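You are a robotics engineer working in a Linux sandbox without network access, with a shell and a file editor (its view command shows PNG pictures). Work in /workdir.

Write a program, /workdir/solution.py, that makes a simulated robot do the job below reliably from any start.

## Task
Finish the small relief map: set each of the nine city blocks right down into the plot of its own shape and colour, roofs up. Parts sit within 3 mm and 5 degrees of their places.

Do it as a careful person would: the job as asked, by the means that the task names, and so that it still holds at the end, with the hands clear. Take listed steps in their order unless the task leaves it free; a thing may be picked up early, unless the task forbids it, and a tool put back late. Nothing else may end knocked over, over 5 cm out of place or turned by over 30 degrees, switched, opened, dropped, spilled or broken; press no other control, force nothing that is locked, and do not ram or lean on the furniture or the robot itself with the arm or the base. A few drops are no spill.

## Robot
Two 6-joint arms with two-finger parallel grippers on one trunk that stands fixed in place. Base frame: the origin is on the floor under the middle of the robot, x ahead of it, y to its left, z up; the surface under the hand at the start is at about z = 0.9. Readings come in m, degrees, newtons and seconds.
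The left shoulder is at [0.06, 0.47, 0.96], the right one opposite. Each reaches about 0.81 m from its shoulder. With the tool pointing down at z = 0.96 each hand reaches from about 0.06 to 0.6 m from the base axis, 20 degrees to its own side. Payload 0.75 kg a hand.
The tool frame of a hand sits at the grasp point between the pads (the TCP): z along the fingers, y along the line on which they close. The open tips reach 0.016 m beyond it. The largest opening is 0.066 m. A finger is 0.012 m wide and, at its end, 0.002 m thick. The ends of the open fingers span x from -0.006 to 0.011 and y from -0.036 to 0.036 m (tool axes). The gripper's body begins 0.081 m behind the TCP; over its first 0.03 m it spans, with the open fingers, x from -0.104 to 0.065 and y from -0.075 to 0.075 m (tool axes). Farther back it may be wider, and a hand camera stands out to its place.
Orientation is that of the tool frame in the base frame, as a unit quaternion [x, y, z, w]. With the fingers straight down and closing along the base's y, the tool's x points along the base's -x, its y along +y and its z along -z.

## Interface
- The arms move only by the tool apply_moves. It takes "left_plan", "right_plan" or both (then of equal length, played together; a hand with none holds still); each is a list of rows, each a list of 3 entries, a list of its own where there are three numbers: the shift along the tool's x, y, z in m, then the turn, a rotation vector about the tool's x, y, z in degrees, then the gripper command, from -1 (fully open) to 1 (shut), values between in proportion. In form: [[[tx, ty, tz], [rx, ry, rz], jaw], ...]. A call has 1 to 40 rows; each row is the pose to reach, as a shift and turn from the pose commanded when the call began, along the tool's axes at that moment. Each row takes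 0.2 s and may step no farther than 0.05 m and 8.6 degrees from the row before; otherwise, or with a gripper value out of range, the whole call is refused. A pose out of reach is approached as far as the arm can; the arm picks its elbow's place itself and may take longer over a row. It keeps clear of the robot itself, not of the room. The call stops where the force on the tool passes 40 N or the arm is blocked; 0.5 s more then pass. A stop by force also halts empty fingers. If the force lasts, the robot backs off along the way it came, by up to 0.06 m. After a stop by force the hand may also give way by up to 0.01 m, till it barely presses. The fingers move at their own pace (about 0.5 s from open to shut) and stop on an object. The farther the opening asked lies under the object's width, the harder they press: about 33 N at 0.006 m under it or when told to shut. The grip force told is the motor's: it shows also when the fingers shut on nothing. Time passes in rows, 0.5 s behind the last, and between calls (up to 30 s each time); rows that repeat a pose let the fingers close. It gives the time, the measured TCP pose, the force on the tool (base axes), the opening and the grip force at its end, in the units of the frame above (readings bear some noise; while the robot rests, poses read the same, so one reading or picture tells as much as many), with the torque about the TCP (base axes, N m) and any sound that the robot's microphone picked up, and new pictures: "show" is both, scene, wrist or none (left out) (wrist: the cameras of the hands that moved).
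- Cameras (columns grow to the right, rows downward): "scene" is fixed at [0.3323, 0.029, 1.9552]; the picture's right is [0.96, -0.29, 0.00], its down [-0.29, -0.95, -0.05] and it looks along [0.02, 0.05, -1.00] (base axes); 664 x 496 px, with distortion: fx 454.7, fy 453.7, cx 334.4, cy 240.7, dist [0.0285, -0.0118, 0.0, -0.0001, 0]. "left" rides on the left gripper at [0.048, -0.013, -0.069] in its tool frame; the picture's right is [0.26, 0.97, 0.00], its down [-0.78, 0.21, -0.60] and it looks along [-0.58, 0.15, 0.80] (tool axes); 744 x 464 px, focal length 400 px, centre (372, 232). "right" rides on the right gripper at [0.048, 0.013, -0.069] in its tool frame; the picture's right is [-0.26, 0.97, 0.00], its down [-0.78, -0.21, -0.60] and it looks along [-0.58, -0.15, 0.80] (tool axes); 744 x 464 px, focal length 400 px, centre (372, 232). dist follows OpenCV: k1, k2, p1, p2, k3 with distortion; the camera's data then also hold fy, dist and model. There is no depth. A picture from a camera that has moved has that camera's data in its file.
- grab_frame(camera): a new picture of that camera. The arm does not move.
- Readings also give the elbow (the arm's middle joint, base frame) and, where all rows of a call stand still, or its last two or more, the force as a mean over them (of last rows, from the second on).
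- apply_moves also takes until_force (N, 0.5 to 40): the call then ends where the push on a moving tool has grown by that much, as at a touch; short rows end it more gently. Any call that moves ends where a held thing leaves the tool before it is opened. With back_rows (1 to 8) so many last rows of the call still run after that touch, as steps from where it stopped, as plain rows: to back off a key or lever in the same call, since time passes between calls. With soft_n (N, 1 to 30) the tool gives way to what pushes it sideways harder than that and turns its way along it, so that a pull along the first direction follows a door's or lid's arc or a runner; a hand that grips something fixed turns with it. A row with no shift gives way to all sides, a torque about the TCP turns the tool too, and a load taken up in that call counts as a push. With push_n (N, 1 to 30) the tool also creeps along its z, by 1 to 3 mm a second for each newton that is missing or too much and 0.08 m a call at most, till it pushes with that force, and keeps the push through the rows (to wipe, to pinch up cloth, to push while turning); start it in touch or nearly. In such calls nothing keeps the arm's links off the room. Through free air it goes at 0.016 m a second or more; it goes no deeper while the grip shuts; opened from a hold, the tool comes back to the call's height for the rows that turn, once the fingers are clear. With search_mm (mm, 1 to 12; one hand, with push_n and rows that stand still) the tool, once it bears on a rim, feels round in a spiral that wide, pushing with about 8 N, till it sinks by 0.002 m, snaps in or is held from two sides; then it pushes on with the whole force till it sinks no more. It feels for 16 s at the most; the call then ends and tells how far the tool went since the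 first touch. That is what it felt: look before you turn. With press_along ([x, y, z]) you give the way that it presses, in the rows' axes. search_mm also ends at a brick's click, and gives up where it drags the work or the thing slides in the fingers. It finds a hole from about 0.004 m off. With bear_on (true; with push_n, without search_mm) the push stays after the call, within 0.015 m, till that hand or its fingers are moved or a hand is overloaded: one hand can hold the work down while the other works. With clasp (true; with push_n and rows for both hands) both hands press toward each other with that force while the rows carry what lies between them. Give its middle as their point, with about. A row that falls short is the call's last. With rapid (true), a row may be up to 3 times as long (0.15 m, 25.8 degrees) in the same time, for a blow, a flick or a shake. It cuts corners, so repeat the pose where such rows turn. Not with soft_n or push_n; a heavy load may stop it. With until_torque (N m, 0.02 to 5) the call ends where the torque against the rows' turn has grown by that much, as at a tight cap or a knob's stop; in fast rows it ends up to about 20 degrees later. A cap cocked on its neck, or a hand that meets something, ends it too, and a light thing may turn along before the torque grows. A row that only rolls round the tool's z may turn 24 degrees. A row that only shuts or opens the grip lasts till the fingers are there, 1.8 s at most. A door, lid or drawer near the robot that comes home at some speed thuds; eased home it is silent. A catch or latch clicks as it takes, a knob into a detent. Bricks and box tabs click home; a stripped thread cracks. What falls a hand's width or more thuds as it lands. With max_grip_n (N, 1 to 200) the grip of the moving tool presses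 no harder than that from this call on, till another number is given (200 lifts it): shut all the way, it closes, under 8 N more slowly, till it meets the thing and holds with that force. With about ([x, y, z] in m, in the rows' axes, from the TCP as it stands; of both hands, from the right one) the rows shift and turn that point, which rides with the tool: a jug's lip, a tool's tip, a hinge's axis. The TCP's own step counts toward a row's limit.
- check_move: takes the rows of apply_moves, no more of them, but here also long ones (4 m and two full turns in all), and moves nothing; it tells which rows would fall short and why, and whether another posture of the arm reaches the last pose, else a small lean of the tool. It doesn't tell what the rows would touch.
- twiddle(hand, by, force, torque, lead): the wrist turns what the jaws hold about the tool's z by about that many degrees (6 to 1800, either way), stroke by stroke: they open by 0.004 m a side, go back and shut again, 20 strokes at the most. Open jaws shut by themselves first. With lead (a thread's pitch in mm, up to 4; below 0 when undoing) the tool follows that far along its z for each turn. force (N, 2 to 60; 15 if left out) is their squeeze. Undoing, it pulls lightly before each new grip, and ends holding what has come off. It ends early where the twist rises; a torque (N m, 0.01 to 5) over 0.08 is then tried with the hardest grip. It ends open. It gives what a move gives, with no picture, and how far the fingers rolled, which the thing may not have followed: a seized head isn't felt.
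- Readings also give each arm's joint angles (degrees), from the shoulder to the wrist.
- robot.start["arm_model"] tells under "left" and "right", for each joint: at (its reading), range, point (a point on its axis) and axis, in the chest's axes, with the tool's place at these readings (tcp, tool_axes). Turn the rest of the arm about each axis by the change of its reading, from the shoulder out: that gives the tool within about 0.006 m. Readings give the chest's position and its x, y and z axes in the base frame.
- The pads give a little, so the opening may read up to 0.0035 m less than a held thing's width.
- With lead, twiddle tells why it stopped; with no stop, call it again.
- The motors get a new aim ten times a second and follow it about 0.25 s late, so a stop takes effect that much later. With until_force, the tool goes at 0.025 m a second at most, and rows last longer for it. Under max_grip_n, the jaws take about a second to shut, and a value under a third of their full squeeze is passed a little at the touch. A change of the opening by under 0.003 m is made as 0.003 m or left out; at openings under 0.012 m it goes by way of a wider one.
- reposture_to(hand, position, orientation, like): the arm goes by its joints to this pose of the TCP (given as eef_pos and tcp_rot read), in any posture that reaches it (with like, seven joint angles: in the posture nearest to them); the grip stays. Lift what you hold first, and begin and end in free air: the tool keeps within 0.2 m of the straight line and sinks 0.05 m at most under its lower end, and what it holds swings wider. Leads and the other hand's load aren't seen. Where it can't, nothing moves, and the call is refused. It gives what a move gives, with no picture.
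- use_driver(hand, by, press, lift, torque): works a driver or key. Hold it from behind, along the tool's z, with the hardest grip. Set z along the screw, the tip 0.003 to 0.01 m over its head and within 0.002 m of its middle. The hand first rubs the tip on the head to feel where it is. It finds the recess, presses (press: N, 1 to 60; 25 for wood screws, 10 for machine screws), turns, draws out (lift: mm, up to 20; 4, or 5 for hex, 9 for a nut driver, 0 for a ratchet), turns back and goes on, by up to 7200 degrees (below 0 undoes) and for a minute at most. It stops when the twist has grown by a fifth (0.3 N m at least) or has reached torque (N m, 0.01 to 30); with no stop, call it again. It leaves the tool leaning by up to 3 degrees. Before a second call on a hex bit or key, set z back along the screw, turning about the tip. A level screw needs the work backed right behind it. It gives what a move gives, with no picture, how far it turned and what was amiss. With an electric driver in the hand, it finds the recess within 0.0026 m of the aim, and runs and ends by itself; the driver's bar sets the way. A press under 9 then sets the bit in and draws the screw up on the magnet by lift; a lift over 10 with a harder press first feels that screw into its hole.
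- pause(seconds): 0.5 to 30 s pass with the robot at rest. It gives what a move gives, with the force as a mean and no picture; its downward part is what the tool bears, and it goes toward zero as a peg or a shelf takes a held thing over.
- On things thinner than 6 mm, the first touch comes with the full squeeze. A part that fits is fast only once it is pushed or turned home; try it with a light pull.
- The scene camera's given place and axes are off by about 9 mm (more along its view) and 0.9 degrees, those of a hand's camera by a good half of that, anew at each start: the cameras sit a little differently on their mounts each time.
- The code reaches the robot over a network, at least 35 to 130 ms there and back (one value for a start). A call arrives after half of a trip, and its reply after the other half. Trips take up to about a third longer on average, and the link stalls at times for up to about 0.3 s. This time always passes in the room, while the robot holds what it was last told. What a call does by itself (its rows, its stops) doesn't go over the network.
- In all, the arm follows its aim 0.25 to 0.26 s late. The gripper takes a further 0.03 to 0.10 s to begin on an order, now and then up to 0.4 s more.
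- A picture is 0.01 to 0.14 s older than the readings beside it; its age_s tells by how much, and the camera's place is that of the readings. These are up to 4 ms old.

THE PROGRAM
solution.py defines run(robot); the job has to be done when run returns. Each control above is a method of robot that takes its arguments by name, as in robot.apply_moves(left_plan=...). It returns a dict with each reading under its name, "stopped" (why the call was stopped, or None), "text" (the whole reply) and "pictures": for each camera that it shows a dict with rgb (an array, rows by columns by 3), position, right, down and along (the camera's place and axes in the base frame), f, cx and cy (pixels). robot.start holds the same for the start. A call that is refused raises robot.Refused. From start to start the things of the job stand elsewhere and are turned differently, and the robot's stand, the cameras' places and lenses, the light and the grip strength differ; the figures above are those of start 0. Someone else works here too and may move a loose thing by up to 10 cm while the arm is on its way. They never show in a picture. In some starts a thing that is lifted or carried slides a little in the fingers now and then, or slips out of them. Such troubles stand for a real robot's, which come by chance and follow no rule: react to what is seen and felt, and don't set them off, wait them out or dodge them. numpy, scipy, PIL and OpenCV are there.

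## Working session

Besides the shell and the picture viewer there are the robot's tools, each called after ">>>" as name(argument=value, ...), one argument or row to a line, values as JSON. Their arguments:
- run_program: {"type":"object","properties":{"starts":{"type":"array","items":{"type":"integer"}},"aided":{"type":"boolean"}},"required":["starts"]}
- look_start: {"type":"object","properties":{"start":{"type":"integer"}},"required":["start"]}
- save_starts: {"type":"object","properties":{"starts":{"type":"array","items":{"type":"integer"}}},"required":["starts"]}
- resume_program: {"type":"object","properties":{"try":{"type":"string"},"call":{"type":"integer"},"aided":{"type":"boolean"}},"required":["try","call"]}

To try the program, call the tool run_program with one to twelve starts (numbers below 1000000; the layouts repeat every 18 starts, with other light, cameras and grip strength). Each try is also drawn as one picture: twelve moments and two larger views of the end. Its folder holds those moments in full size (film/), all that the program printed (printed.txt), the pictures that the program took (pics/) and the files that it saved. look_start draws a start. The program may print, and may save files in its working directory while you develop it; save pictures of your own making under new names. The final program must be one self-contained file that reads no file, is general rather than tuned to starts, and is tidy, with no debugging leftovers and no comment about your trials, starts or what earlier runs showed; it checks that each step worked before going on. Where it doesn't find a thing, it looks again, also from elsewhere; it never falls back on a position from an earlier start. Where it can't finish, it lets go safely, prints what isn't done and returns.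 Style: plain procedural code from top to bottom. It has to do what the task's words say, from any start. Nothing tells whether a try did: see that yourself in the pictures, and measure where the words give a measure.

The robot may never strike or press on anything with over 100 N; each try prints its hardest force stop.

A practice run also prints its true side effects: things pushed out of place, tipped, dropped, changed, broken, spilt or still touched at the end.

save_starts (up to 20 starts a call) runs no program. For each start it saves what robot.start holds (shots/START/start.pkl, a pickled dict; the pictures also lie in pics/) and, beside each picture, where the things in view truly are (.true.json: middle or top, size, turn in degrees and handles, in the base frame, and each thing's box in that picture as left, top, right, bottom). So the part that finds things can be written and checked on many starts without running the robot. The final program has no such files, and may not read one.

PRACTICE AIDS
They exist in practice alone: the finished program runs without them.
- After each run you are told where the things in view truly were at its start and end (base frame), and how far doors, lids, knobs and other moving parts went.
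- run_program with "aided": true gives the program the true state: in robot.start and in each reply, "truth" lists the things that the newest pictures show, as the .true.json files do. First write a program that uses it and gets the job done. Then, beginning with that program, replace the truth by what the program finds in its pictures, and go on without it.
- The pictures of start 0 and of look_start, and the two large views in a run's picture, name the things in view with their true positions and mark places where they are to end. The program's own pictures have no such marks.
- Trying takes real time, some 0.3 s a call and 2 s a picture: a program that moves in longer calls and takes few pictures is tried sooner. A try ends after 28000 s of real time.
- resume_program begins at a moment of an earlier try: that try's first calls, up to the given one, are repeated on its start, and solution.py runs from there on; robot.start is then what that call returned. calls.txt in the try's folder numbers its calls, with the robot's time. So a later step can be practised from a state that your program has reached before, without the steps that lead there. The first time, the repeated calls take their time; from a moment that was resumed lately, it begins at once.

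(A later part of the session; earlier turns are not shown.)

>>> run_program(
  starts=[0,3,5,6,8,9,10,11,12,13,14,15],
)

```text
start 0: the program ran to its end; ended at 882 s after 522 calls; force stops 0; side effects: none; picture: runs/010_start0/film.png
truly, at the start (base frame, m): small map board middle [0.404, 0.025, 0.909], turned -92.0 degrees; orange city block middle [0.437, -0.279, 0.912], turned 114.0 degrees; grey city block middle [0.497, 0.231, 0.913], turned 135.0 degrees; pink city block middle [0.34, -0.189, 0.912], turned -170.0 degrees; pink city block middle [0.304, 0.298, 0.912], turned 26.0 degrees; orange city block middle [0.34, -0.281, 0.912], turned -7.0 degrees; grey city block middle [0.441, 0.313, 0.913], turned 177.0 degrees; grey city block middle [0.444, -0.387, 0.912], turned 23.0 degrees; pink city block middle [0.356, 0.192, 0.913], turned 22.0 degrees; orange city block middle [0.512, -0.174, 0.912], turned 9.0 degrees; yellow paint dish middle [0.631, -0.312, 0.918], turned 70.0 degrees
truly, at the end (base frame, m): small map board middle [0.401, 0.027, 0.909], turned -92.0 degrees; orange city block middle [0.347, 0.095, 0.924], turned -92.0 degrees; grey city block middle [0.349, 0.036, 0.925], turned -91.0 degrees; pink city block middle [0.352, -0.031, 0.924], turned -91.0 degrees; pink city block middle [0.404, 0.092, 0.924], turned -92.0 degrees; orange city block middle [0.402, 0.03, 0.924], turned -91.0 degrees; grey city block middle [0.399, -0.033, 0.925], turned -92.0 degrees; grey city block middle [0.459, 0.085, 0.924], turned -91.0 degrees; pink city block middle [0.454, 0.028, 0.925], turned -92.0 degrees; orange city block middle [0.45, -0.036, 0.924], turned -91.0 degrees
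All nine blocks sit in their plots.

start 3: the program ran to its end; ended at 745 s after 399 calls; force stops 0; side effects: none; picture: runs/010_start3/film.png
truly, at the start (base frame, m): small map board middle [0.409, -0.138, 0.909], turned -174.0 degrees; orange city block middle [0.552, -0.323, 0.912], turned 82.0 degrees; grey city block middle [0.435, 0.035, 0.913], turned -78.0 degrees; pink city block middle [0.329, -0.318, 0.912], turned 167.0 degrees; pink city block middle [0.308, 0.108, 0.912], turned 63.0 degrees; orange city block middle [0.325, -0.438, 0.912], turned -2.0 degrees; grey city block middle [0.502, 0.054, 0.913], turned -89.0 degrees; grey city block middle [0.433, -0.456, 0.912], turned 89.0 degrees; pink city block middle [0.319, 0.018, 0.913], turned 169.0 degrees; orange city block middle [0.452, -0.313, 0.912], turned -18.0 degrees; water glass middle [0.674, -0.195, 0.98], turned -90.0 degrees
truly, at the end (base frame, m): small map board middle [0.407, -0.135, 0.909], turned -173.0 degrees; orange city block middle [0.466, -0.072, 0.924], turned -173.0 degrees; grey city block middle [0.409, -0.081, 0.925], turned -173.0 degrees; pink city block middle [0.343, -0.093, 0.924], turned -173.0 degrees; pink city block middle [0.472, -0.128, 0.924], turned -173.0 degrees; orange city block middle [0.41, -0.136, 0.924], turned -173.0 degrees; grey city block middle [0.348, -0.142, 0.925], turned -173.0 degrees; grey city block middle [0.472, -0.184, 0.924], turned -173.0 degrees; pink city block middle [0.416, -0.186, 0.925], turned -173.0 degrees; orange city block middle [0.354, -0.192, 0.924], turned -173.0 degrees
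All nine blocks sit in their plots.

start 5: the program ran to its end; ended at 2007 s after 1380 calls; force stops 0; side effects: none; picture: runs/010_start5/film.png
truly, at the start (base frame, m): small map board middle [0.438, -0.046, 0.909], turned -95.0 degrees; orange city block middle [0.591, -0.262, 0.912], turned 124.0 degrees; grey city block middle [0.448, 0.135, 0.913], turned 21.0 degrees; pink city block middle [0.323, -0.219, 0.912], turned -154.0 degrees; pink city block middle [0.356, 0.234, 0.912], turned 101.0 degrees; orange city block middle [0.329, -0.342, 0.912], turned 5.0 degrees; grey city block middle [0.466, 0.255, 0.913], turned 116.0 degrees; grey city block middle [0.424, -0.312, 0.912], turned 69.0 degrees; pink city block middle [0.333, 0.141, 0.913], turned 167.0 degrees; orange city block middle [0.431, -0.209, 0.912], turned 14.0 degrees; test sheet middle [0.66, 0.16, 0.9], its own corners [[0.56, 0.312, 0.9], [0.55, 0.015, 0.9], [0.76, 0.008, 0.9], [0.77, 0.305, 0.902]], 100% lying open; yellow paint dish middle [0.631, -0.362, 0.918], turned 70.0 degrees
truly, at the end (base frame, m): small map board middle [0.431, -0.05, 0.909], turned -99.0 degrees; orange city block middle [0.387, 0.024, 0.924], turned -99.0 degrees; grey city block middle [0.38, -0.034, 0.925], turned -99.0 degrees; pink city block middle [0.374, -0.101, 0.924], turned -99.0 degrees; pink city block middle [0.442, 0.015, 0.924], turned -98.0 degrees; orange city block middle [0.432, -0.047, 0.924], turned -99.0 degrees; grey city block middle [0.421, -0.109, 0.925], turned -99.0 degrees; grey city block middle [0.416, -0.245, 0.912], turned 149.0 degrees; pink city block middle [0.483, -0.056, 0.925], turned -99.0 degrees; orange city block middle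 [0.471, -0.118, 0.924], turned -99.0 degrees
Not set: grey block 1.

start 6: the program ran to its end; ended at 1044 s after 576 calls; force stops 0; side effects: none; picture: runs/010_start6/film.png
truly, at the start (base frame, m): small map board middle [0.418, -0.056, 0.909], turned -102.0 degrees; orange city block middle [0.572, -0.3, 0.912], turned 79.0 degrees; grey city block middle [0.504, 0.129, 0.913], turned 120.0 degrees; pink city block middle [0.363, -0.241, 0.912], turned -175.0 degrees; pink city block middle [0.371, 0.238, 0.912], turned 85.0 degrees; orange city block middle [0.384, -0.382, 0.912], turned -31.0 degrees; grey city block middle [0.499, 0.241, 0.913], turned 124.0 degrees; grey city block middle [0.485, -0.32, 0.912], turned 85.0 degrees; pink city block middle [0.371, 0.115, 0.913], turned 168.0 degrees; orange city block middle [0.611, -0.189, 0.912], turned 19.0 degrees
truly, at the end (base frame, m): small map board middle [0.408, -0.05, 0.909], turned -101.0 degrees; orange city block middle [0.367, 0.027, 0.924], turned -102.0 degrees; grey city block middle [0.358, -0.031, 0.925], turned -101.0 degrees; pink city block middle [0.348, -0.098, 0.924], turned -101.0 degrees; pink city block middle [0.422, 0.014, 0.924], turned -101.0 degrees; orange city block middle [0.41, -0.047, 0.924], turned -101.0 degrees; grey city block middle [0.396, -0.108, 0.925], turned -101.0 degrees; grey city block middle [0.475, -0.003, 0.924], turned -101.0 degrees; pink city block middle [0.459, -0.058, 0.925], turned -101.0 degrees; orange city block middle [0.446, -0.118, 0.924], turned -101.0 degrees
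All nine blocks sit in their plots.

start 8: the program ran to its end; ended at 816 s after 448 calls; force stops 0; side effects: none; picture: runs/010_start8/film.png
truly, at the start (base frame, m): small map board middle [0.406, -0.148, 0.909], turned -94.0 degrees; orange city block middle [0.536, -0.434, 0.912], turned 70.0 degrees; grey city block middle [0.468, 0.062, 0.913], turned 10.0 degrees; pink city block middle [0.293, -0.341, 0.912], turned 11.0 degrees; pink city block middle [0.321, 0.139, 0.912], turned 52.0 degrees; orange city block middle [0.332, -0.432, 0.912], turned -9.0 degrees; grey city block middle [0.453, 0.151, 0.913], turned 42.0 degrees; grey city block middle [0.42, -0.454, 0.912], turned 87.0 degrees; pink city block middle [0.326, 0.042, 0.913], turned 173.0 degrees; orange city block middle [0.446, -0.335, 0.912], turned 24.0 degrees; test sheet middle [0.66, 0.06, 0.9], its own corners [[0.56, 0.212, 0.9], [0.55, -0.085, 0.9], [0.76, -0.092, 0.9], [0.77, 0.205, 0.902]], 100% lying open; water glass middle [0.674, -0.195, 0.98], turned -90.0 degrees
truly, at the end (base frame, m): small map board middle [0.396, -0.141, 0.909], turned -96.0 degrees; orange city block middle [0.348, -0.068, 0.924], turned -97.0 degrees; grey city block middle [0.344, -0.127, 0.925], turned -96.0 degrees; pink city block middle [0.342, -0.194, 0.924], turned -96.0 degrees; pink city block middle [0.404, -0.076, 0.924], turned -96.0 degrees; orange city block middle [0.398, -0.138, 0.924], turned -96.0 degrees; grey city block middle [0.389, -0.2, 0.925], turned -96.0 degrees; grey city block middle [0.459, -0.088, 0.924], turned -96.0 degrees; pink city block middle [0.448, -0.144, 0.925], turned -96.0 degrees; orange city block middle [0.44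, -0.206, 0.924], turned -96.0 degrees
All nine blocks sit in their plots.

start 9: the program ran to its end; ended at 1135 s after 668 calls; force stops 0; side effects: none; picture: runs/010_start9/film.png
truly, at the start (base frame, m): small map board middle [0.452, 0.038, 0.909], turned -89.0 degrees; orange city block middle [0.647, -0.162, 0.912], turned 71.0 degrees; grey city block middle [0.546, 0.232, 0.913], turned -1.0 degrees; pink city block middle [0.426, -0.136, 0.912], turned -159.0 degrees; pink city block middle [0.416, 0.33, 0.912], turned 84.0 degrees; orange city block middle [0.425, -0.237, 0.912], turned -7.0 degrees; grey city block middle [0.531, 0.318, 0.913], turned 65.0 degrees; grey city block middle [0.522, -0.275, 0.912], turned 67.0 degrees; pink city block middle [0.42, 0.222, 0.913], turned 41.0 degrees; orange city block middle [0.597, -0.065, 0.912], turned -6.0 degrees
truly, at the end (base frame, m): small map board middle [0.446, 0.037, 0.909], turned -90.0 degrees; orange city block middle [0.39, 0.105, 0.924], turned -91.0 degrees; grey city block middle [0.393, 0.045, 0.925], turned -90.0 degrees; pink city block middle [0.397, -0.021, 0.924], turned -90.0 degrees; pink city block middle [0.448, 0.103, 0.924], turned -91.0 degrees; orange city block middle [0.446, 0.041, 0.924], turned -90.0 degrees; grey city block middle [0.445, -0.022, 0.925], turned -90.0 degrees; grey city block middle [0.502, 0.097, 0.924], turned -91.0 degrees; pink city block middle [0.498, 0.04, 0.925], turned -90.0 degrees; orange city block middle [0.496, -0.024, 0.924], turned -90.0 degrees
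All nine blocks sit in their plots.

start 10: the program ran to its end; ended at 831 s after 447 calls; force stops 0; side effects: none; picture: runs/010_start10/film.png
truly, at the start (base frame, m): small map board middle [0.473, -0.105, 0.909], turned -92.0 degrees; orange city block middle [0.665, -0.301, 0.912], turned 118.0 degrees; grey city block middle [0.495, 0.073, 0.913], turned 63.0 degrees; pink city block middle [0.386, -0.275, 0.912], turned 35.0 degrees; pink city block middle [0.363, 0.186, 0.912], turned 56.0 degrees; orange city block middle [0.37, -0.418, 0.912], turned 3.0 degrees; grey city block middle [0.529, 0.184, 0.913], turned -126.0 degrees; grey city block middle [0.454, -0.375, 0.912], turned 86.0 degrees; pink city block middle [0.365, 0.058, 0.913], turned -172.0 degrees; orange city block middle [0.52, -0.291, 0.912], turned -8.0 degrees
truly, at the end (base frame, m): small map board middle [0.46, -0.104, 0.909], turned -92.0 degrees; orange city block middle [0.407, -0.035, 0.924], turned -92.0 degrees; grey city block middle [0.408, -0.095, 0.925], turned -92.0 degrees; pink city block middle [0.41, -0.161, 0.924], turned -92.0 degrees; pink city block middle [0.464, -0.039, 0.924], turned -92.0 degrees; orange city block middle [0.461, -0.101, 0.924], turned -92.0 degrees; grey city block middle [0.458, -0.163, 0.925], turned -92.0 degrees; grey city block middle [0.519, -0.047, 0.924], turned -92.0 degrees; pink city block middle [0.513, -0.104, 0.925], turned -92.0 degrees; orange city block middle [0.509, -0.167, 0.924], turned -92.0 degrees
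All nine blocks sit in their plots.

start 11: the program ran to its end; ended at 870 s after 525 calls; force stops 0; side effects: none; picture: runs/010_start11/film.png
truly, at the start (base frame, m): small map board middle [0.397, -0.045, 0.909], turned 165.0 degrees; orange city block middle [0.522, -0.285, 0.912], turned 90.0 degrees; grey city block middle [0.473, 0.121, 0.913], turned 21.0 degrees; pink city block middle [0.335, -0.219, 0.912], turned -164.0 degrees; pink city block middle [0.335, 0.246, 0.912], turned 92.0 degrees; orange city block middle [0.307, -0.315, 0.912], turned -9.0 degrees; grey city block middle [0.505, 0.22, 0.913], turned 96.0 degrees; grey city block middle [0.413, -0.366, 0.912], turned 95.0 degrees; pink city block middle [0.354, 0.146, 0.913], turned 167.0 degrees; orange city block middle [0.511, -0.21, 0.912], turned -2.0 degrees; yellow paint dish middle [0.631, -0.362, 0.918], turned 70.0 degrees; test sheet middle [0.66, 0.16, 0.9], its own corners [[0.56, 0.312, 0.9], [0.55, 0.015, 0.9], [0.76, 0.008, 0.9], [0.77, 0.305, 0.902]], 100% lying open
truly, at the end (base frame, m): small map board middle [0.389, -0.053, 0.909], turned 165.0 degrees; orange city block middle [0.468, -0.017, 0.924], turned 165.0 degrees; grey city block middle [0.41, -0.004, 0.925], turned 165.0 degrees; pink city block middle [0.345, 0.01, 0.924], turned 165.0 degrees; pink city block middle [0.453, -0.071, 0.924], turned 164.0 degrees; orange city block middle [0.392, -0.054, 0.924], turned 164.0 degrees; grey city block middle [0.332, -0.036, 0.925], turned 165.0 degrees; grey city block middle [0.432, -0.123, 0.924], turned 165.0 degrees; pink city block middle [0.378, -0.104, 0.925], turned 164.0 degrees; orange city block middle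 [0.318, -0.085, 0.924], turned 165.0 degrees
All nine blocks sit in their plots.

start 12: the program ran to its end; ended at 985 s after 551 calls; force stops 0; side effects: none; picture: runs/010_start12/film.png
truly, at the start (base frame, m): small map board middle [0.468, -0.111, 0.909], turned 0.0 degrees; orange city block middle [0.651, -0.32, 0.912], turned 77.0 degrees; grey city block middle [0.528, 0.079, 0.913], turned 5.0 degrees; pink city block middle [0.373, -0.299, 0.912], turned -172.0 degrees; pink city block middle [0.388, 0.204, 0.912], turned 81.0 degrees; orange city block middle [0.38, -0.424, 0.912], turned -11.0 degrees; grey city block middle [0.55, 0.197, 0.913], turned -146.0 degrees; grey city block middle [0.483, -0.404, 0.912], turned 93.0 degrees; pink city block middle [0.424, 0.07, 0.913], turned 169.0 degrees; orange city block middle [0.483, -0.3, 0.912], turned 0.0 degrees
truly, at the end (base frame, m): small map board middle [0.466, -0.108, 0.909], turned 0.0 degrees; orange city block middle [0.399, -0.163, 0.924], turned 0.0 degrees; grey city block middle [0.457, -0.161, 0.925], turned 0.0 degrees; pink city block middle [0.524, -0.156, 0.924], turned 0.0 degrees; pink city block middle [0.4, -0.106, 0.924], turned 0.0 degrees; orange city block middle [0.462, -0.107, 0.924], turned 0.0 degrees; grey city block middle [0.525, -0.108, 0.925], turned 0.0 degrees; grey city block middle [0.406, -0.051, 0.924], turned 0.0 degrees; pink city block middle [0.464, -0.055, 0.925], turned 0.0 degrees; orange city block middle [0.526, -0.058, 0.924], turned 0.0 degrees
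All nine blocks sit in their plots.

start 13: the program ran to its end; ended at 876 s after 503 calls; force stops 0; side effects: none; picture: runs/010_start13/film.png
truly, at the start (base frame, m): small map board middle [0.379, -0.112, 0.909], turned 5.0 degrees; orange city block middle [0.526, -0.397, 0.912], turned 103.0 degrees; grey city block middle [0.501, 0.099, 0.913], turned 21.0 degrees; pink city block middle [0.324, -0.293, 0.912], turned -157.0 degrees; pink city block middle [0.333, 0.217, 0.912], turned -116.0 degrees; orange city block middle [0.34, -0.403, 0.912], turned 2.0 degrees; grey city block middle [0.462, 0.194, 0.913], turned 59.0 degrees; grey city block middle [0.431, -0.411, 0.912], turned 78.0 degrees; pink city block middle [0.344, 0.046, 0.913], turned 169.0 degrees; orange city block middle [0.535, -0.26, 0.912], turned 0.0 degrees; water glass middle [0.674, -0.145, 0.98], turned -90.0 degrees; test sheet middle [0.66, 0.11, 0.9], its own corners [[0.56, 0.262, 0.9], [0.55, -0.035, 0.9], [0.76, -0.042, 0.9], [0.77, 0.255, 0.902]], 100% lying open
truly, at the end (base frame, m): small map board middle [0.376, -0.115, 0.909], turned 3.0 degrees; orange city block middle [0.312, -0.173, 0.924], turned 3.0 degrees; grey city block middle [0.37, -0.168, 0.925], turned 3.0 degrees; pink city block middle [0.437, -0.161, 0.924], turned 3.0 degrees; pink city block middle [0.31, -0.117, 0.924], turned 3.0 degrees; orange city block middle [0.372, -0.115, 0.924], turned 3.0 degrees; grey city block middle [0.435, -0.113, 0.925], turned 3.0 degrees; grey city block middle [0.314, -0.061, 0.924], turned 3.0 degrees; pink city block middle [0.37, -0.063, 0.925], turned 3.0 degrees; orange city block middle [0.434, -0.062, 0.924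], turned 3.0 degrees
All nine blocks sit in their plots.

start 14: the program ran to its end; ended at 999 s after 588 calls; force stops 0; side effects: none; picture: runs/010_start14/film.png
truly, at the start (base frame, m): small map board middle [0.453, -0.052, 0.909], turned -88.0 degrees; orange city block middle [0.579, -0.313, 0.912], turned 97.0 degrees; grey city block middle [0.495, 0.158, 0.913], turned -10.0 degrees; pink city block middle [0.372, -0.227, 0.912], turned 82.0 degrees; pink city block middle [0.357, 0.204, 0.912], turned 89.0 degrees; orange city block middle [0.388, -0.342, 0.912], turned -12.0 degrees; grey city block middle [0.491, 0.249, 0.913], turned -122.0 degrees; grey city block middle [0.521, -0.418, 0.912], turned 98.0 degrees; pink city block middle [0.374, 0.118, 0.913], turned 171.0 degrees; orange city block middle [0.467, -0.247, 0.912], turned -19.0 degrees
truly, at the end (base frame, m): small map board middle [0.448, -0.055, 0.909], turned -88.0 degrees; orange city block middle [0.39, 0.009, 0.924], turned -88.0 degrees; grey city block middle [0.394, -0.048, 0.925], turned -88.0 degrees; pink city block middle [0.401, -0.116, 0.924], turned -88.0 degrees; pink city block middle [0.445, 0.011, 0.924], turned -88.0 degrees; orange city block middle [0.448, -0.051, 0.924], turned -88.0 degrees; grey city block middle [0.449, -0.114, 0.925], turned -88.0 degrees; grey city block middle [0.501, 0.007, 0.924], turned -88.0 degrees; pink city block middle [0.499, -0.051, 0.925], turned -88.0 degrees; orange city block middle [0.5, -0.113, 0.924], turned -88.0 degrees
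All nine blocks sit in their plots.

start 15: the program ran to its end; ended at 876 s after 500 calls; force stops 0; side effects: none; picture: runs/010_start15/film.png
truly, at the start (base frame, m): small map board middle [0.473, -0.141, 0.909], turned 88.0 degrees; orange city block middle [0.67, -0.325, 0.912], turned 102.0 degrees; grey city block middle [0.578, 0.021, 0.913], turned 18.0 degrees; pink city block middle [0.43, -0.329, 0.912], turned -176.0 degrees; pink city block middle [0.412, 0.151, 0.912], turned 85.0 degrees; orange city block middle [0.417, -0.473, 0.912], turned -10.0 degrees; grey city block middle [0.555, 0.129, 0.913], turned -137.0 degrees; grey city block middle [0.522, -0.465, 0.912], turned 100.0 degrees; pink city block middle [0.404, 0.051, 0.913], turned -166.0 degrees; orange city block middle [0.581, -0.326, 0.912], turned 36.0 degrees
truly, at the end (base frame, m): small map board middle [0.467, -0.14, 0.909], turned 86.0 degrees; orange city block middle [0.517, -0.21, 0.924], turned 86.0 degrees; grey city block middle [0.52, -0.152, 0.925], turned 86.0 degrees; pink city block middle [0.52, -0.085, 0.924], turned 86.0 degrees; pink city block middle [0.461, -0.206, 0.924], turned 86.0 degrees; orange city block middle [0.466, -0.143, 0.924], turned 86.0 degrees; grey city block middle [0.472, -0.081, 0.925], turned 86.0 degrees; grey city block middle [0.407, -0.196, 0.924], turned 86.0 degrees; pink city block middle [0.415, -0.139, 0.925], turned 86.0 degrees; orange city block middle [0.421, -0.077, 0.924], turned 86.0 degrees
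All nine blocks sit in their plots.
```

```bash
cd /workdir && python dev/summ.py 010_start5 | cut -c1-700 | head -60
```

```text
##### 010_start5
 <3 scene board 0.95> calib 0.47525691297164996  <30 scene board 0.96> <30 scene block 4 0.92 [ 0.33 -0.34] 4.76643>
 [30] b8 r plot 0.0: c3 a s d R
 [56] b2 r plot 0.0: c2 a s c3 a <95 held [0.85, -1.24, 0.15, 1.01, 0.68, 4.36, -0.02]> s c1 a s d R
 [116] b4 r plot 0.0: c2 a s <151 held [0.9, 1.1, 0.12, 0.8, 0.45, -5.93, 0.13]> d <156 held [0.89, -0.91, 0.04, -0.23, 0.21, 4.0, -0.08]> d R
 [159] b7 l plot 0.2: c0 a s s s d R
 [207] b3 l plot 0.2: c1 a s d R
 [236] b6 r plot 0.7: c2 a s c2 a s d R
 [286] b0 r plot 1.2: c2 a s c2 a s <342 held [0.88, 1.08, -0.08, -0.31, -0.23, -3.43, 0.03]> d <347 held [0.88, 1.13, -0.13, -0.65, -0.24, -3.77, 0.09]> d putdown
 [354] b0 r plot 2.4: c0 putdown
 [371] b0 r plot 3.2: c2 a s <403 held [0.68, -0.61, -0.09, 1.07, -0.06, 1.74, 0.23]> <403 held [0.68, -0.74, -0.23, 0.91, -0.44, 2.03, 0.27]> <403 held [0.87, 0.95, -0.03, -0.41, -0.12, -3.02, -0.01]> d <408 held [0.86, 1.08, -0.06, -0.53, -0.13, -3.47, 0.16]> d putdown
 [415] b0 r plot 3.9: c0 putdown
 [434] b5 l STOP 4.0: putdown
 [455] b5 r plot 0.0: c0 a s d R![-1.6, 0.11, -0.34, -0.28, 1.16, -0.21]
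 [491] b1 l STOP 4.2: putdown
 [508] b1 r plot 0.2: c0 a s d c1 a s d d <575 board [0.59, -0.67, 0.17, 0.14, -0.24, 0.08, -0.39]> R
 [575] b0 r STOP 5.2: putdown
 [591] b0 r plot 5.2: c2 a s d d putdown
 [641] b0 r STOP 5.2: putdown
 [658] b0 r STOP 5.2: putdown
 [675] b0 r STOP 5.2: putdown
 [692] b0 r STOP 5.2: putdown
 [710] b0 r STOP 5.2: putdown
 [728] b0 r STOP 5.2: putdown
 [745] b0 r STOP 5.2: putdown
 [759] b0 r STOP 5.2: putdown
 [775] b0 r STOP 5.2: putdown
 [793] b0 r STOP 5.2: putdown
 [808] b0 r STOP 5.2: putdown
 [828] b0 r STOP 5.2: putdown
 [843] b0 r STOP 5.2: putdown
 [863] b0 r STOP 5.2: putdown
 [881] b0 r STOP 5.2: putdown
 [899] b0 r STOP 5.2: putdown
 [919] b0 r STOP 5.2: putdown
 [935] b0 r STOP 5.2: putdown
 [950] b0 r STOP 5.2: putdown
 [968] b0 r STOP 5.2: putdown
 [982] b0 r STOP 5.2: putdown
 [998] b0 r STOP 5.2: putdown
 [1012] b0 r STOP 5.2: putdown
 [1030] b0 r STOP 5.2: putdown
 [1047] b0 r STOP 5.2: putdown
 [1064] b0 r STOP 5.2: putdown
 [1080] b0 r STOP 5.2: putdown
 [1099] b0 r STOP 5.2: putdown
 [1115] b0 r STOP 5.2: putdown
 [1132] b0 r STOP 5.2: putdown
 [1147] b0 r STOP 5.2: putdown
 [1165] b0 r STOP 5.2: putdown
 [1182] b0 r STOP 5.2: putdown
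 [1200] b0 r STOP 5.2: putdown
 [1216] b0 r STOP 5.2: putdown
 [1231] b0 r STOP 5.2: putdown
 [1249] b0 r STOP 5.2: putdown
 [1267] b0 r STOP 5.2: putdown
 [1283] b0 r STOP 5.2: putdown
 [1298] b0 r STOP 5.2: putdown
 [1316] b0 r STOP 5.2: putdown
 [1333] b0 r STOP 5.2: putdown
```

```bash
cd /workdir && awk -F'[][]' '$2>=286 && $2<=440' runs/010_start5/notes.txt | cut -c1-140; awk -F'[][]' '$2>=575 && $2<=660' runs/010_start5/notes.txt | cut -c1-140
```

```text
[286]     block 6 0.96 [-0.17  1.72 -0.84  0.43  0.53 -0.  ]
[286]     board 0.82 [-0.51  1.32  0.11  0.23  0.07 -0.02]
[286]    released [ 0.34  0.41 -0.45  0.26  0.44  0.01]
[286] === block 0 right True 1.2 [0.57 0.  ] seated [2, 3, 4, 6, 7, 8]
[289]     block 0 1.00 [ 3.38  2.56 -0.08 -0.23 -0.04 -0.25]
[289]    lead [ 3.54  0.97 -3.14  0.08 -0.89  0.03]
[293]    at grasp [ 0.84  0.1   0.34  0.09  0.47 -0.12] 0.016
[294]    width 36.5 36.5
[296]     held 0.97 [ 0.07  0.04 -0.62 -0.11  0.02 -0.21]
[298]     held 0.89 [ 0.03  0.   -0.11  0.01  0.31  0.  ]
[298]     board 0.76 [ 0.78 -0.52 -0.05  0.03  0.05 -0.05]
[298]    rel [17.66  1.56 40.16 -0.32 -0.94  0.19] F [-12.9, -11.7, -1.9]
[298]   corner 2 4.3
[304]     held 0.88 [-0.03 -0.12 -0.17 -0.27  0.13 -0.05]
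[304]     board 0.78 [-0.2   0.07  0.01 -0.11 -0.05  0.03]
[304]    rel [-4.33 -1.67 15.79 -5.96  5.04 -0.01] F [2.3, 2.5, -3.9]
[304]    above [0.42 0.56 0.83 0.44 0.62 1.37 0.43 0.61 1.01]
[317]     held 0.84 [ 0.11  0.22  0.09  0.57 -0.33 -0.01]
[317]     board 0.74 [ 0.07 -0.18  0.16 -0.17 -0.06  0.04]
[317]    rel [ 1.4   2.3   9.2  -4.26  2.67  0.07] F [-0.8, -0.8, 5.6]
[317]    snug [ 0.29 -2.24] [ 6.09 10.3   9.38]
[319]     held 0.88 [ 0.09 -0.13  0.01 -0.37 -0.19  0.05]
[319]     board 0.75 [ 0.28  0.14 -0.08 -0.02  0.01 -0.  ]
[319]    rel [18.33  0.46 34.58 -1.31 -1.92  0.01] F [14.6, 11.9, 1.2]
[319]   corner 2 5.8
[328]     held 0.87 [ 0.06  0.2  -0.1   0.55 -0.31 -0.03]
[328]     board 0.77 [-0.11 -0.15 -0.03 -0.01 -0.06 -0.04]
[328]    rel [-5.07 -2.43 13.32 -4.84  4.4   0.08] F [3.1, 1.8, 0.2]
[328]    above [-0.28 -0.06 -0.88 -0.28 -0.15 -1.41 -0.33 -0.2  -1.47]
[337]     held 0.85 [-0.11 -0.05  0.17 -0.12  0.47 -0.  ]
[337]     board 0.73 [-0.04  0.08  0.1  -0.14 -0.06  0.07]
[337]    rel [ 2.05  1.53  9.   -4.27  3.14 -0.14] F [10.0, 9.5, -1.7]
[337]    snug [-0.81 -1.31] [ 5.57 10.02  9.41]
[342]     held 0.88 [ 1.08 -0.08 -0.31 -0.23 -3.43  0.03]
[342]     board 0.74 [ 0.09  0.21  0.08 -0.14 -0.05 -0.03]
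[342]    rel [ 2.63  0.75  6.55 -4.14 -0.66  0.1 ] F [-10.1, -8.5, 3.3]
[342]    deep [-1.62 -0.79] [5.84 8.31 5.03] yaw 0.13
[347]     held 0.88 [ 1.13 -0.13 -0.65 -0.24 -3.77  0.09]
[347]     board 0.73 [-0.14 -0.29  0.07 -0.13 -0.07 -0.01]
[347]    rel [ 1.53  0.22  3.35 -4.63 -3.88  0.13] F [4.6, 4.2, 10.0]
[347]    deep [-0.94 -0.37] [4.79 5.96 0.03] yaw 0.29
[347]   put down [ 0.41 -0.22  0.9 ] 135.0
[349]     held 0.95 [ 0.07  0.02 -0.   -0.08 -0.22 -0.03]
[352]    down [ 0.03  0.35  1.44  0.36 -0.49 -0.05]
[354] === block 0 right True 2.4 [0.47 0.  ] seated [2, 3, 4, 6, 7, 8]
[356]     block 0 0.98 [ 0.06 -0.12 -0.34 -0.41 -0.01  0.04]
[356]    lead [ 1.77  1.36 -6.56  0.79 -0.77  0.24]
[359]    at grasp [ 0.1   0.49  0.33 -0.16  0.14 -0.03] 0.016
[360]    width 36.7 36.5
[362]     held 0.96 [-0.18  0.4   0.04  0.    0.12  0.18]
[364]     held 0.88 [ 0.09 -0.02  0.03  0.03 -0.02  0.11]
[364]     board 0.76 [ 0.82  0.06  0.16  0.02  0.07 -0.53]
[364]    rel [12.6   0.14 42.88  0.01 -1.35  0.46] F [-14.7, -14.6, -4.7]
[364]   corner 0 inf
[364]   put down [ 0.41 -0.22  0.9 ] 135.0
[366]     held 0.97 [ 0.06  0.03 -0.08  0.04 -0.08 -0.13]
[369]    down [ 0.41 -0.63  1.2   0.55 -0.62 -0.07]
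[371] === block 0 right True 3.2 [0.57 0.  ] seated [2, 3, 4, 6, 7, 8]
[373]     block 0 0.98 [-0.01  0.11 -0.14 -0.32  0.01  0.08]
[373]    lead [ 1.63  2.33 -3.74  0.59 -0.53  0.27]
[377]    at grasp [-0.4   0.22 -0.98  0.47  0.05 -0.1 ] 0.016
[378]    width 36.9 36.5
[380]     held 0.97 [ 0.08  0.11 -0.42 -0.01 -0.12 -0.01]
[382]     held 0.89 [ 0.02 -0.04 -0.05  0.02  0.33  0.15]
[382]     board 0.78 [ 0.25 -0.61  0.12  0.02  0.08 -0.03]
[382]    rel [17.62  2.38 43.52 -0.12 -0.97  0.27] F [-11.6, -11.1, -2.5]
[382]   corner 2 4.3
[390]     held 0.88 [ 0.03  0.12 -0.09  0.33 -0.07 -0.01]
[390]     board 0.79 [-0.01  0.1   0.05 -0.09 -0.04  0.06]
[390]    rel [-3.85 -2.33 14.32 -5.81  4.76 -0.07] F [14.0, 10.9, 1.6]
[390]    above [ 0.95 -0.13 -0.39  0.9  -0.05 -0.09  0.93 -0.02 -0.56]
[398]     held 0.85 [-0.02 -0.09  0.06 -0.23  0.08 -0.02]
[398]     board 0.72 [ 0.54  0.02  0.12 -0.12 -0.06  0.03]
[398]    rel [ 1.72  0.74  8.02 -4.58  2.81  0.07] F [3.4, 2.3, 1.2]
[398]    snug [-0.91 -0.66] [4.73 9.22 8.18]
[403]     held 0.68 [-0.61 -0.09  1.07 -0.06  1.74  0.23]
[403]     held 0.68 [-0.74 -0.23  0.91 -0.44  2.03  0.27]
[403]     held 0.87 [ 0.95 -0.03 -0.41 -0.12 -3.02 -0.01]
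[403]     board 0.72 [-0.06 -0.1  -0.04 -0.14 -0.09 -0.09]
[403]    rel [ 1.7   0.45  5.76 -4.09 -0.61  0.25] F [5.9, 4.4, 8.0]
[403]    deep [-0.95 -0.6 ] [5.03 7.48 4.29] yaw 0.27
[408]     held 0.86 [ 1.08 -0.06 -0.53 -0.13 -3.47  0.16]
[408]     board 0.76 [-0.13 -0.08  0.1  -0.2  -0.06 -0.06]
[408]    rel [ 1.53  0.16  3.35 -4.53 -4.02  0.29] F [-2.3, 0.7, 8.0]
[408]    deep [-0.86 -0.43] [ 4.9   5.94 -0.02] yaw 0.45
[408]   put down [ 0.41 -0.22  0.9 ] 135.0
[410]     held 0.95 [ 0.04 -0.04 -0.05 -0.22 -0.15 -0.07]
[413]    down [ 0.71 -0.43  0.25  0.68 -0.76 -0.29]
[415] === block 0 right True 3.9 [0.47 0.  ] seated [2, 3, 4, 6, 7, 8]
[417]     block 0 0.98 [-0.3   0.13  0.03 -0.41  0.01 -0.33]
[417]    lead [ 1.38  0.96 -5.76  1.   -0.72  0.04]
[422]    at grasp [ 0.29 -0.4  -0.23 -0.04  0.35  0.19] 0.016
[423]    width 36.7 36.5
[425]     held 0.97 [-0.31 -0.33 -0.31  0.18 -0.13 -0.19]
[427]     held 0.88 [ 0.03 -0.03  0.01  0.02  0.3   0.1 ]
[427]     board 0.79 [ 0.32  0.6   0.41 -0.05  0.13 -0.28]
[427]    rel [12.54  1.83 44.34  0.07 -0.97  0.69] F [-15.1, -14.2, -4.4]
[427]   corner 0 inf
[427]   put down [ 0.41 -0.22  0.9 ] 135.0
[429]     held 0.97 [ 0.08 -0.01 -0.09 -0.12 -0.25 -0.11]
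[432]    down [ 0.68 -0.27  0.41  0.68 -0.61 -0.14]
[434] === block 5 left False 4.0 [0.17 0.  ] seated [2, 3, 4, 6, 7, 8]
[437]     block 5 0.98 [ 0.06  1.01 -0.37  0.17  0.37  0.1 ]
[437]    lead [ 0.64 -1.27 -3.33  0.48  0.08 -0.03]
[575]     block 1 0.95 [ 0.35 -0.56  0.72 -1.02 -0.02 -0.45]
[575]     board 0.59 [-0.67  0.17  0.14 -0.24  0.08 -0.39]
[575]    released [ 0.69 -0.77  0.1  -0.87 -0.01 -0.05]
[575] === block 0 right False 5.2 [0.17 0.  ] seated [1, 2, 3, 4, 5, 6, 7, 8]
[577]     block 0 0.89 [-0.47  0.73 -0.6  -0.07  0.09 -0.03]
[577]    lead [ 2.96 -1.57 -7.22 -1.07  0.39 -0.45]
[581]    at grasp [ 0.45 -0.78 -0.39 -0.22 -0.02 -0.39] 0.016
[582]    width 36.0 36.5
[584]     held 0.85 [ 0.08  0.64  0.37 -0.65  0.12  0.47]
[584]   put down [ 0.41 -0.22  0.9 ] 150.0
[586]     held 0.89 [ 0.02  0.02 -0.09 -0.02 -0.06  0.  ]
[589]    down [-0.19  0.67  1.08  1.27 -0.19  0.07]
[591] === block 0 right True 5.2 [0.57 0.  ] seated [1, 2, 3, 4, 5, 6, 7, 8]
[593]     block 0 0.98 [ 0.11 -0.52 -0.07 -0.4  -0.03 -0.37]
[593]    lead [ 0.04 -0.88 -5.69  0.73 -0.52  0.05]
[598]    at grasp [ 0.74  0.59 -0.05 -0.2  -0.32 -0.04] 0.016
[599]    width 36.5 36.5
[601]     held 0.96 [ 0.54  0.39 -0.18 -0.18 -0.19  0.18]
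[603]     held 0.90 [0.09 0.01 0.05 0.1  0.15 0.1 ]
[603]     board 0.68 [0.38 0.43 0.22 0.07 0.06 0.06]
[603]    rel [16.29  0.67 45.1  -0.06 -1.2   0.22] F [-12.5, -12.1, -3.1]
[603]   corner 2 4.2
[609]     held 0.90 [ 0.01  0.06 -0.01  0.21  0.05 -0.08]
[609]     board 0.66 [ 0.32 -0.3  -0.05  0.1   0.05 -0.03]
[609]    rel [-5.46 -1.67 16.67 -4.91  5.23  0.18] F [14.8, 12.0, 0.0]
[609]    above [-0.77  0.74  1.87 -0.63  0.63  1.8  -0.73  0.52  2.3 ]
[623]     held 0.88 [-0.07 -0.04  0.1  -0.14  0.27 -0.03]
[623]     board 0.68 [ 0.2   0.05 -0.24  0.04  0.07 -0.37]
[623]    rel [ 0.77  0.2   7.62 -4.29  3.15  0.  ] F [8.5, 7.9, -1.8]
[623]    snug [-0.5  -0.07] [4.17 8.64 8.04]
[628]     held 0.89 [ 0.84 -0.   -0.51 -0.07 -2.78 -0.09]
[628]     board 0.66 [0.36 0.19 0.05 0.09 0.08 0.13]
[628]    rel [ 0.81  0.11  4.75 -3.22 -0.38  0.1 ] F [-4.9, -1.2, 3.0]
[628]    deep [-0.53 -0.17] [4.1  6.08 3.63] yaw 0.12
[633]     held 0.88 [ 0.23  0.02 -0.03  0.07 -0.87  0.1 ]
[633]     board 0.66 [-0.01 -0.19  0.24  0.05  0.06 -0.11]
[633]    rel [ 0.77  0.27  4.39 -3.27 -1.23 -0.12] F [4.4, 6.9, 7.0]
[633]    deep [-0.53 -0.19] [4.33 5.92 2.82] yaw -0.08
[633]   put down [ 0.43 -0.25  0.9 ] 150.0
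[636]     held 0.95 [ 0.22 -0.06 -0.17 -0.28 -0.78 -0.  ]
[639]    down [ 0.54  0.7   0.4   1.1  -0.86 -0.34]
[641] === block 0 right False 5.2 [0.17 0.  ] seated [1, 2, 3, 4, 5, 6, 7, 8]
[643]     block 0 0.93 [-0.79  0.69 -0.51 -0.07  0.19 -0.13]
[643]    lead [ 2.87 -0.11 -3.72 -0.75  0.07  0.12]
[648]    at grasp [ 0.21 -0.5  -0.38  0.54  0.14  0.16] 0.016
[649]    width 36.0 36.5
[651]     held 0.89 [-0.1   0.52  0.13 -0.56 -0.08  0.23]
[651]   put down [ 0.43 -0.25  0.9 ] 150.0
[653]     held 0.89 [ 0.   -0.01  0.04 -0.01 -0.01 -0.02]
[656]    down [ 0.68 -0.03  0.57  1.16 -0.72  0.16]
[658] === block 0 right False 5.2 [0.17 0.  ] seated [1, 2, 3, 4, 5, 6, 7, 8]
[660]     block 0 0.91 [-0.05  0.18 -0.96 -0.03  0.08  0.38]
[660]    lead [ 3.05 -2.57 -8.75 -1.11 -0.06 -0.4 ]
```

```bash
cd /workdir && sed -i 's/if v\[0\]<0.78 or max(map(abs,v\[1:4\]))>2.5 or max(map(abs,v\[4:\]))>3: cur+=f. <{n} held {v}>./if v[0]<0.745: cur+=f" <{n} h{v[0]}>"\n            elif max(map(abs,v[1:4]))>2.5 or max(map(abs,v[4:]))>6: cur+=f" <{n} held {v}>"\n            elif max(map(abs,v[4:]))>3: cur+="~"/' dev/summ.py && for s in 0 3 6 8 9 10 11 12 13 14 15; do python dev/summ.py "010_start$s/../010_start$s" 2>/dev/null | awk 'NR==1{print; next} /^#####/{exit} {print}' | grep -vE '^ \[[0-9]+\] b. . (plot|STOP) [0-9.]+: (c. a s d R|putdown|c. a s d d R)$' | cut -c1-420; done
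```

```text
##### 010_start0
 <3 scene board 0.99> calib 0.8418332225722247 1 <30 scene board 0.99> <30 scene block 6 1.09 [ 0.44 -0.28] 114.733> <30 scene block 7 1.07 [0.5  0.23] 135.33582> <30 scene block 4 1.01 [ 0.34 -0.28] -7.4237>
 [162] b5 l plot 0.2: c0 a s d d c0 a s d d R
 [220] b4 r plot 0.3: c2 a s d d c2 a s d d R
 [288] b6 r plot 0.7: c2 a s s s <326 board [0.58, -1.01, 0.05, 0.48, -0.07, 0.09, -0.08]> c2 a s c2 a s s s d~ d c0 a s d d <407 board [0.52, -0.13, -1.06, 0.43, -0.04, 0.15, 0.29]> <407 board [0.52, -3.15, -1.72, 0.96, -0.25, 0.06, 0.28]> <410 hunt 0 0.69 (array([0.36, 0.03, 0.9 ]), 0)> <410 hunt 2 0.00 (array([0.4 , 0.02, 0.9 ]), 0)> <410 hunt 6 0.98 (array([0.34, 0.1 , 0.91]), 2)>
 [475] b0 l plot 0.6: <490 at grasp [0.42, 0.65, -3.27, -0.45, 0.04, 0.13, 0.016]> c2 a s~ d R
 min board 0.52 held 0.80
##### 010_start3
 <3 scene board 0.98> calib 1.4106169213543018 9 <30 scene board 0.98>
 [30] b8 r plot 0.0: c3 a s~ d~ d c1 a s d R
 [149] b6 r plot 0.0: c2 a s s d R
 [305] b3 r plot 0.0: <317 board [0.58, -0.24, -1.21, 0.76, 0.07, -0.02, 0.25]> c1 a s d d R
 min board 0.58 held 0.81
##### 010_start6
 <3 scene board 0.98> calib 1.4120072196377265 1 <31 scene board 0.98>
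 [61] b4 r plot 0.0: c2 a s~ d d c3 a s d R
 [152] b0 r plot 0.6: c2 a s d~ d c2 a s c3 a s~ d~ d c1 a s d d <271 board [0.88, 5.49, -6.0, 0.48, 0.01, 0.09, -0.07]> R
 [271] b6 r plot 2.3: <272 !! None []>
 [335] b7 l plot 0.2: c0 a s s s d c1 a s d R
 [472] b1 r plot 1.2: <475 block [1.0, 0.2, 0.71, 10.16, -0.01, -0.03, 0.1, -1.36]> <478 hunt 1 0.98 (array([0.4 , 0.12, 0.9 ]), 0)> <478 hunt 5 0.25 (array([0.28, 0.16, 0.9 ]), 2)>
 min board 0.61 held 0.80
##### 010_start8
 <3 scene board 0.98> calib 0.6572474609438383 8 <26 scene board 0.98>
 [155] b0 r plot 1.2: c2 a s c2 a s d R
 [203] b7 l plot 1.6: c0 a s <230 board [0.58, -0.94, -1.16, -0.37, -0.24, 0.07, -0.24]> s s c1 a s <262 board [0.59, 0.7, 0.28, -0.36, -0.22, 0.12, -0.11]> s c0 a s s s d d R
 min board 0.58 held 0.76
##### 010_start9
 <3 scene board 0.76> calib 0.6377387319834816 1 <31 scene board 0.76>
 [61] b7 l plot 0.0: c0 a s s d R
 [136] b5 l plot 0.7: c0 a s s d d c0 a s d R
 [204] b1 l plot 0.7: c1 a s <236 held [0.93, 2.14, -0.23, 0.0, -0.84, -7.28, -0.78]> d d c1 a s d R
 [266] b4 r plot 1.7: <268 !! None []> c2 a s d d c2 a s d d R
 [345] b0 l plot 1.2: c2 a s~ d d c3 a s <406 held [0.93, -1.67, 0.15, 0.76, 0.61, 7.1, -0.42]> d d c2 a s~ d d c3 a s putdown
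 [504] b2 r STOP 12.7: <512 width [49.2, 54.5]>~ putdown
 [525] b2 r plot 0.7: c2 <541 board [0.59, 0.05, -0.07, 0.19, -0.04, -0.09, 0.11]> a s c2 <559 board [0.58, 0.34, -0.14, 0.33, -0.09, -0.1, 0.1]> a s s <577 board [0.59, 0.16, -0.23, -0.19, 0.03, -0.0, 0.02]> d R
 [580] b6 r STOP 13.5: <588 width [36.8, 42.2]> <590 held [0.91, 1.72, 0.39, -0.32, -0.96, -0.24, -6.66]> putdown
 [600] b6 r plot 1.8: c0 putdown
 min board 0.58 held 0.76
##### 010_start10
 <3 scene board 0.98> calib 2.7884804666772975 1 <29 scene board 0.98> <29 scene block 4 0.88 [ 0.38 -0.41] 3.44089>
 [90] b4 r plot 0.0: <102 held [0.91, -2.97, -0.04, -0.3, 0.01, -0.76, -0.17]> c2 a s d R
 [129] b1 r plot 0.7: <138 !! stopped in row 5 (right hand): the held thing left the tool; the commanded pose is now the measured one ['s> <139 LOST 1 [0.35 0.06 0.96]> <142 hunt 0 0.28 (array([0.45, 0.01, 0.9 ]), 0)> <142 hunt 1 0.98 (array([0.36, 0.06, 0.9 ]), 0)> <142 hunt 3 0.35 (array([0.37, 0.17, 0.9 ]), 1)> <142 hunt 5 0.34 (array([0.47, 0.01, 0.9 ]), 0)> <142 hunt 6 -1.00 None> <142 hunt 7 0.63 (array([0.47, 
 [285] b5 r plot 0.2: <297 held [0.84, -2.74, -0.11, -0.08, 0.09, 0.11, -0.03]> c0 a s s~ d R
 [341] b7 r plot 0.2: c0 a s s s d R
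 min board 0.68 held 0.80
##### 010_start11
 <3 scene board 0.99> calib 0.7749593108772479 1 <31 scene board 0.99>
 [31] b2 r plot 0.0: c3 a s d~ d c2 a s d R
 [91] b0 r plot 0.0: <99 held [0.85, 3.71, 0.59, 0.74, -0.46, 0.71, 0.05]> <101 held [0.86, 3.52, -0.24, -0.35, 0.06, 1.32, 0.02]> c2 a s~ d~ d c3 a s c2 a s d R
 [159] b4 r plot 0.0: <169 held [0.91, -9.44, -0.23, -0.96, -0.59, -2.98, -0.79]> c2 a s d d R
 [193] b8 r plot 0.0: c3 a s c3 a s d R
 [244] b5 l plot 0.1: <253 held [0.96, -4.31, -0.14, -0.22, -0.19, -2.54, 0.48]> <256 held [0.93, -3.78, -0.22, -0.11, -0.67, -1.91, -0.11]> c0 a s d R
 [310] b1 l plot 1.8: c0 a s~ d~ d putdown
 [359] b1 r plot 0.6:~ c1 a s d R
 [393] b7 l plot 1.8: <404 !! None []> <405 board [0.0, 0.0, 0.0, 0.0, 0.0, 0.0, 0.0]> <405 board [0.14, -9.66, -129.88, -0.01, 0.0, 0.0, 22.02]> putdown
 [412] b7 l plot 0.2: <424 held [0.87, 2.81, -0.04, -0.22, -1.05, 0.8, -0.14]> c0 a s~ d d c1 a s d d R
 [474] b3 l plot 2.2: <485 !! stopped in row 6 (left hand): the held thing left the tool; the commanded pose is now the measured one ['st> <486 LOST 3 [0.37 0.25 0.98]> <488 hunt 3 0.98 (array([0.36, 0.25, 0.9 ]), 1)>
 min board 0.00 held 0.82
##### 010_start12
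 <3 scene board 0.92> calib 0.6523364861216185 7 <27 scene board 0.92>
 [27] b8 r plot 0.0: c3 a s~ d R
 [57] b0 r plot 0.0: c2 a s~ d <93 h0.73> <93 h0.73> <93 h0.73> c3 a s c2 a s <132 h0.72> <132 h0.72> <132 h0.72> <134 h0.74> c0 a s s d R
 [213] b3 l plot 1.2: <226 held [0.92, 0.85, -4.5, 0.01, 2.98, 0.74, -0.48]> c3 a s d <250 board [0.58, -2.05, 1.49, 0.05, 0.04, 0.09, 0.19]> d R
 [272] b1 r plot 0.2: <285 held [0.9, 5.27, -0.41, -0.53, -0.56, 2.78, 0.03]> c1 a s d R
 [330] b5 r plot 0.2: <341 !! stopped in row 5 (right hand): the held thing left the tool; the commanded pose is now the measured one ['s> <342 LOST 5 [0.35 0.05 0.97]> <345 hunt 5 0.96 (array([0.36, 0.05, 0.9 ]), 1)> <345 hunt 6 -1.00 None> <345 hunt 7 0.38 (array([ 0.43, -0.03,  0.9 ]), 2)>
 [345] b5 r plot 0.6: c0 a s s s d~ d c0 a s c2 a s d R
 [497] b6 r STOP 10.0: putdown <510 held [0.92, 1.83, 1.21, -0.05, -2.26, 0.63, 6.11]>
 [516] b6 r plot 0.0: c2 a s d <546 board [0.56, 0.1, 0.95, 0.62, -0.04, 0.13, 0.29]> R
 min board 0.56 held 0.72
##### 010_start13
 <3 scene board 0.97> calib 1.0503050274287207 1 <30 scene board 0.97>
 [61] b2 r plot 0.0: c3 a s d~ d c2 a s d d R
 [131] b0 r plot 0.0: c2 a s s s c3 <174 h0.7> <174 h0.7> <174 h0.7> c2 a s d R
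 [256] b3 l plot 1.6: <259 block [3.0, 0.15, 11.88, -0.64, -0.11, -0.01, 0.01, -5.05]> <261 hunt 1 0.40 (array([0.3 , 0.18, 0.9 ]), 4)> <261 hunt 3 0.96 (array([0.3 , 0.17, 0.9 ]), 1)> <261 hunt 5 0.40 (array([0.34, 0.28, 0.9 ]), 6)> <261 hunt 7 0.39 (array([0.33, 0.29, 0.9 ]), 6)>
 [299] b1 l STOP 4.0: putdown <310 h0.71> <310 h0.71> <310 h0.71>
 [374] b5 r plot 0.0: c0 a s s c0 a s s s d R
 [468] b7 r plot 0.0: c0 <484 board [0.56, 0.19, 0.03, 0.17, 0.04, -0.03, 0.04]> a s d R
 min board 0.56 held 0.70
##### 010_start14
 <3 scene board 0.97> calib 0.6260541576509615 1 <31 scene board 0.97>
 [31] b8 r plot 0.0: <41 held [0.97, 9.58, 0.57, -1.64, -0.01, 4.98, -0.13]> c1 a s d R
 [104] b4 r plot 0.1: c2 a <128 held [0.91, 1.19, 0.02, 0.68, 0.2, -6.07, -0.06]> s d d R
 [141] b6 r plot 0.3: c2 a s c2 a s s c0 a s <213 held [0.84, -1.98, -0.24, 1.0, -1.03, 9.17, 0.04]> d <218 held [0.85, -1.55, -0.3, 1.16, -1.19, 8.58, 0.55]> d putdown
 [340] b0 r plot 1.6: c2 a s <377 held [0.86, 1.93, -0.01, -0.99, 0.03, -6.85, 0.02]> d putdown
 [387] b0 r plot 3.6: c2 a <413 h0.68> <413 h0.68>~ s d~ d putdown
 [540] b0 r plot 5.3: c2 a~ s~ d d R
 min board 0.61 held 0.68
##### 010_start15
 <3 scene board 0.93> calib 0.784046332528291 7 <27 scene board 0.93>
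 [165] b1 r plot 1.3: <175 !! None []> c0 a s~ d d c0 a s~ d d c1 a s d R
 [323] b5 r plot 0.2: c0 a s d c0 a s d R
 [393] b6 r plot 0.0: c2 a s d R![1.84, -0.36, 0.63, 0.32, -0.81, 0.27]
 [434] b7 l STOP 13.0: <444 width [43.4, 49.4]> <446 h0.51> <446 held [0.8, 3.47, -0.81, 0.31, -1.1, 0.18, -9.77]> putdown
 min board 0.62 held 0.51
```

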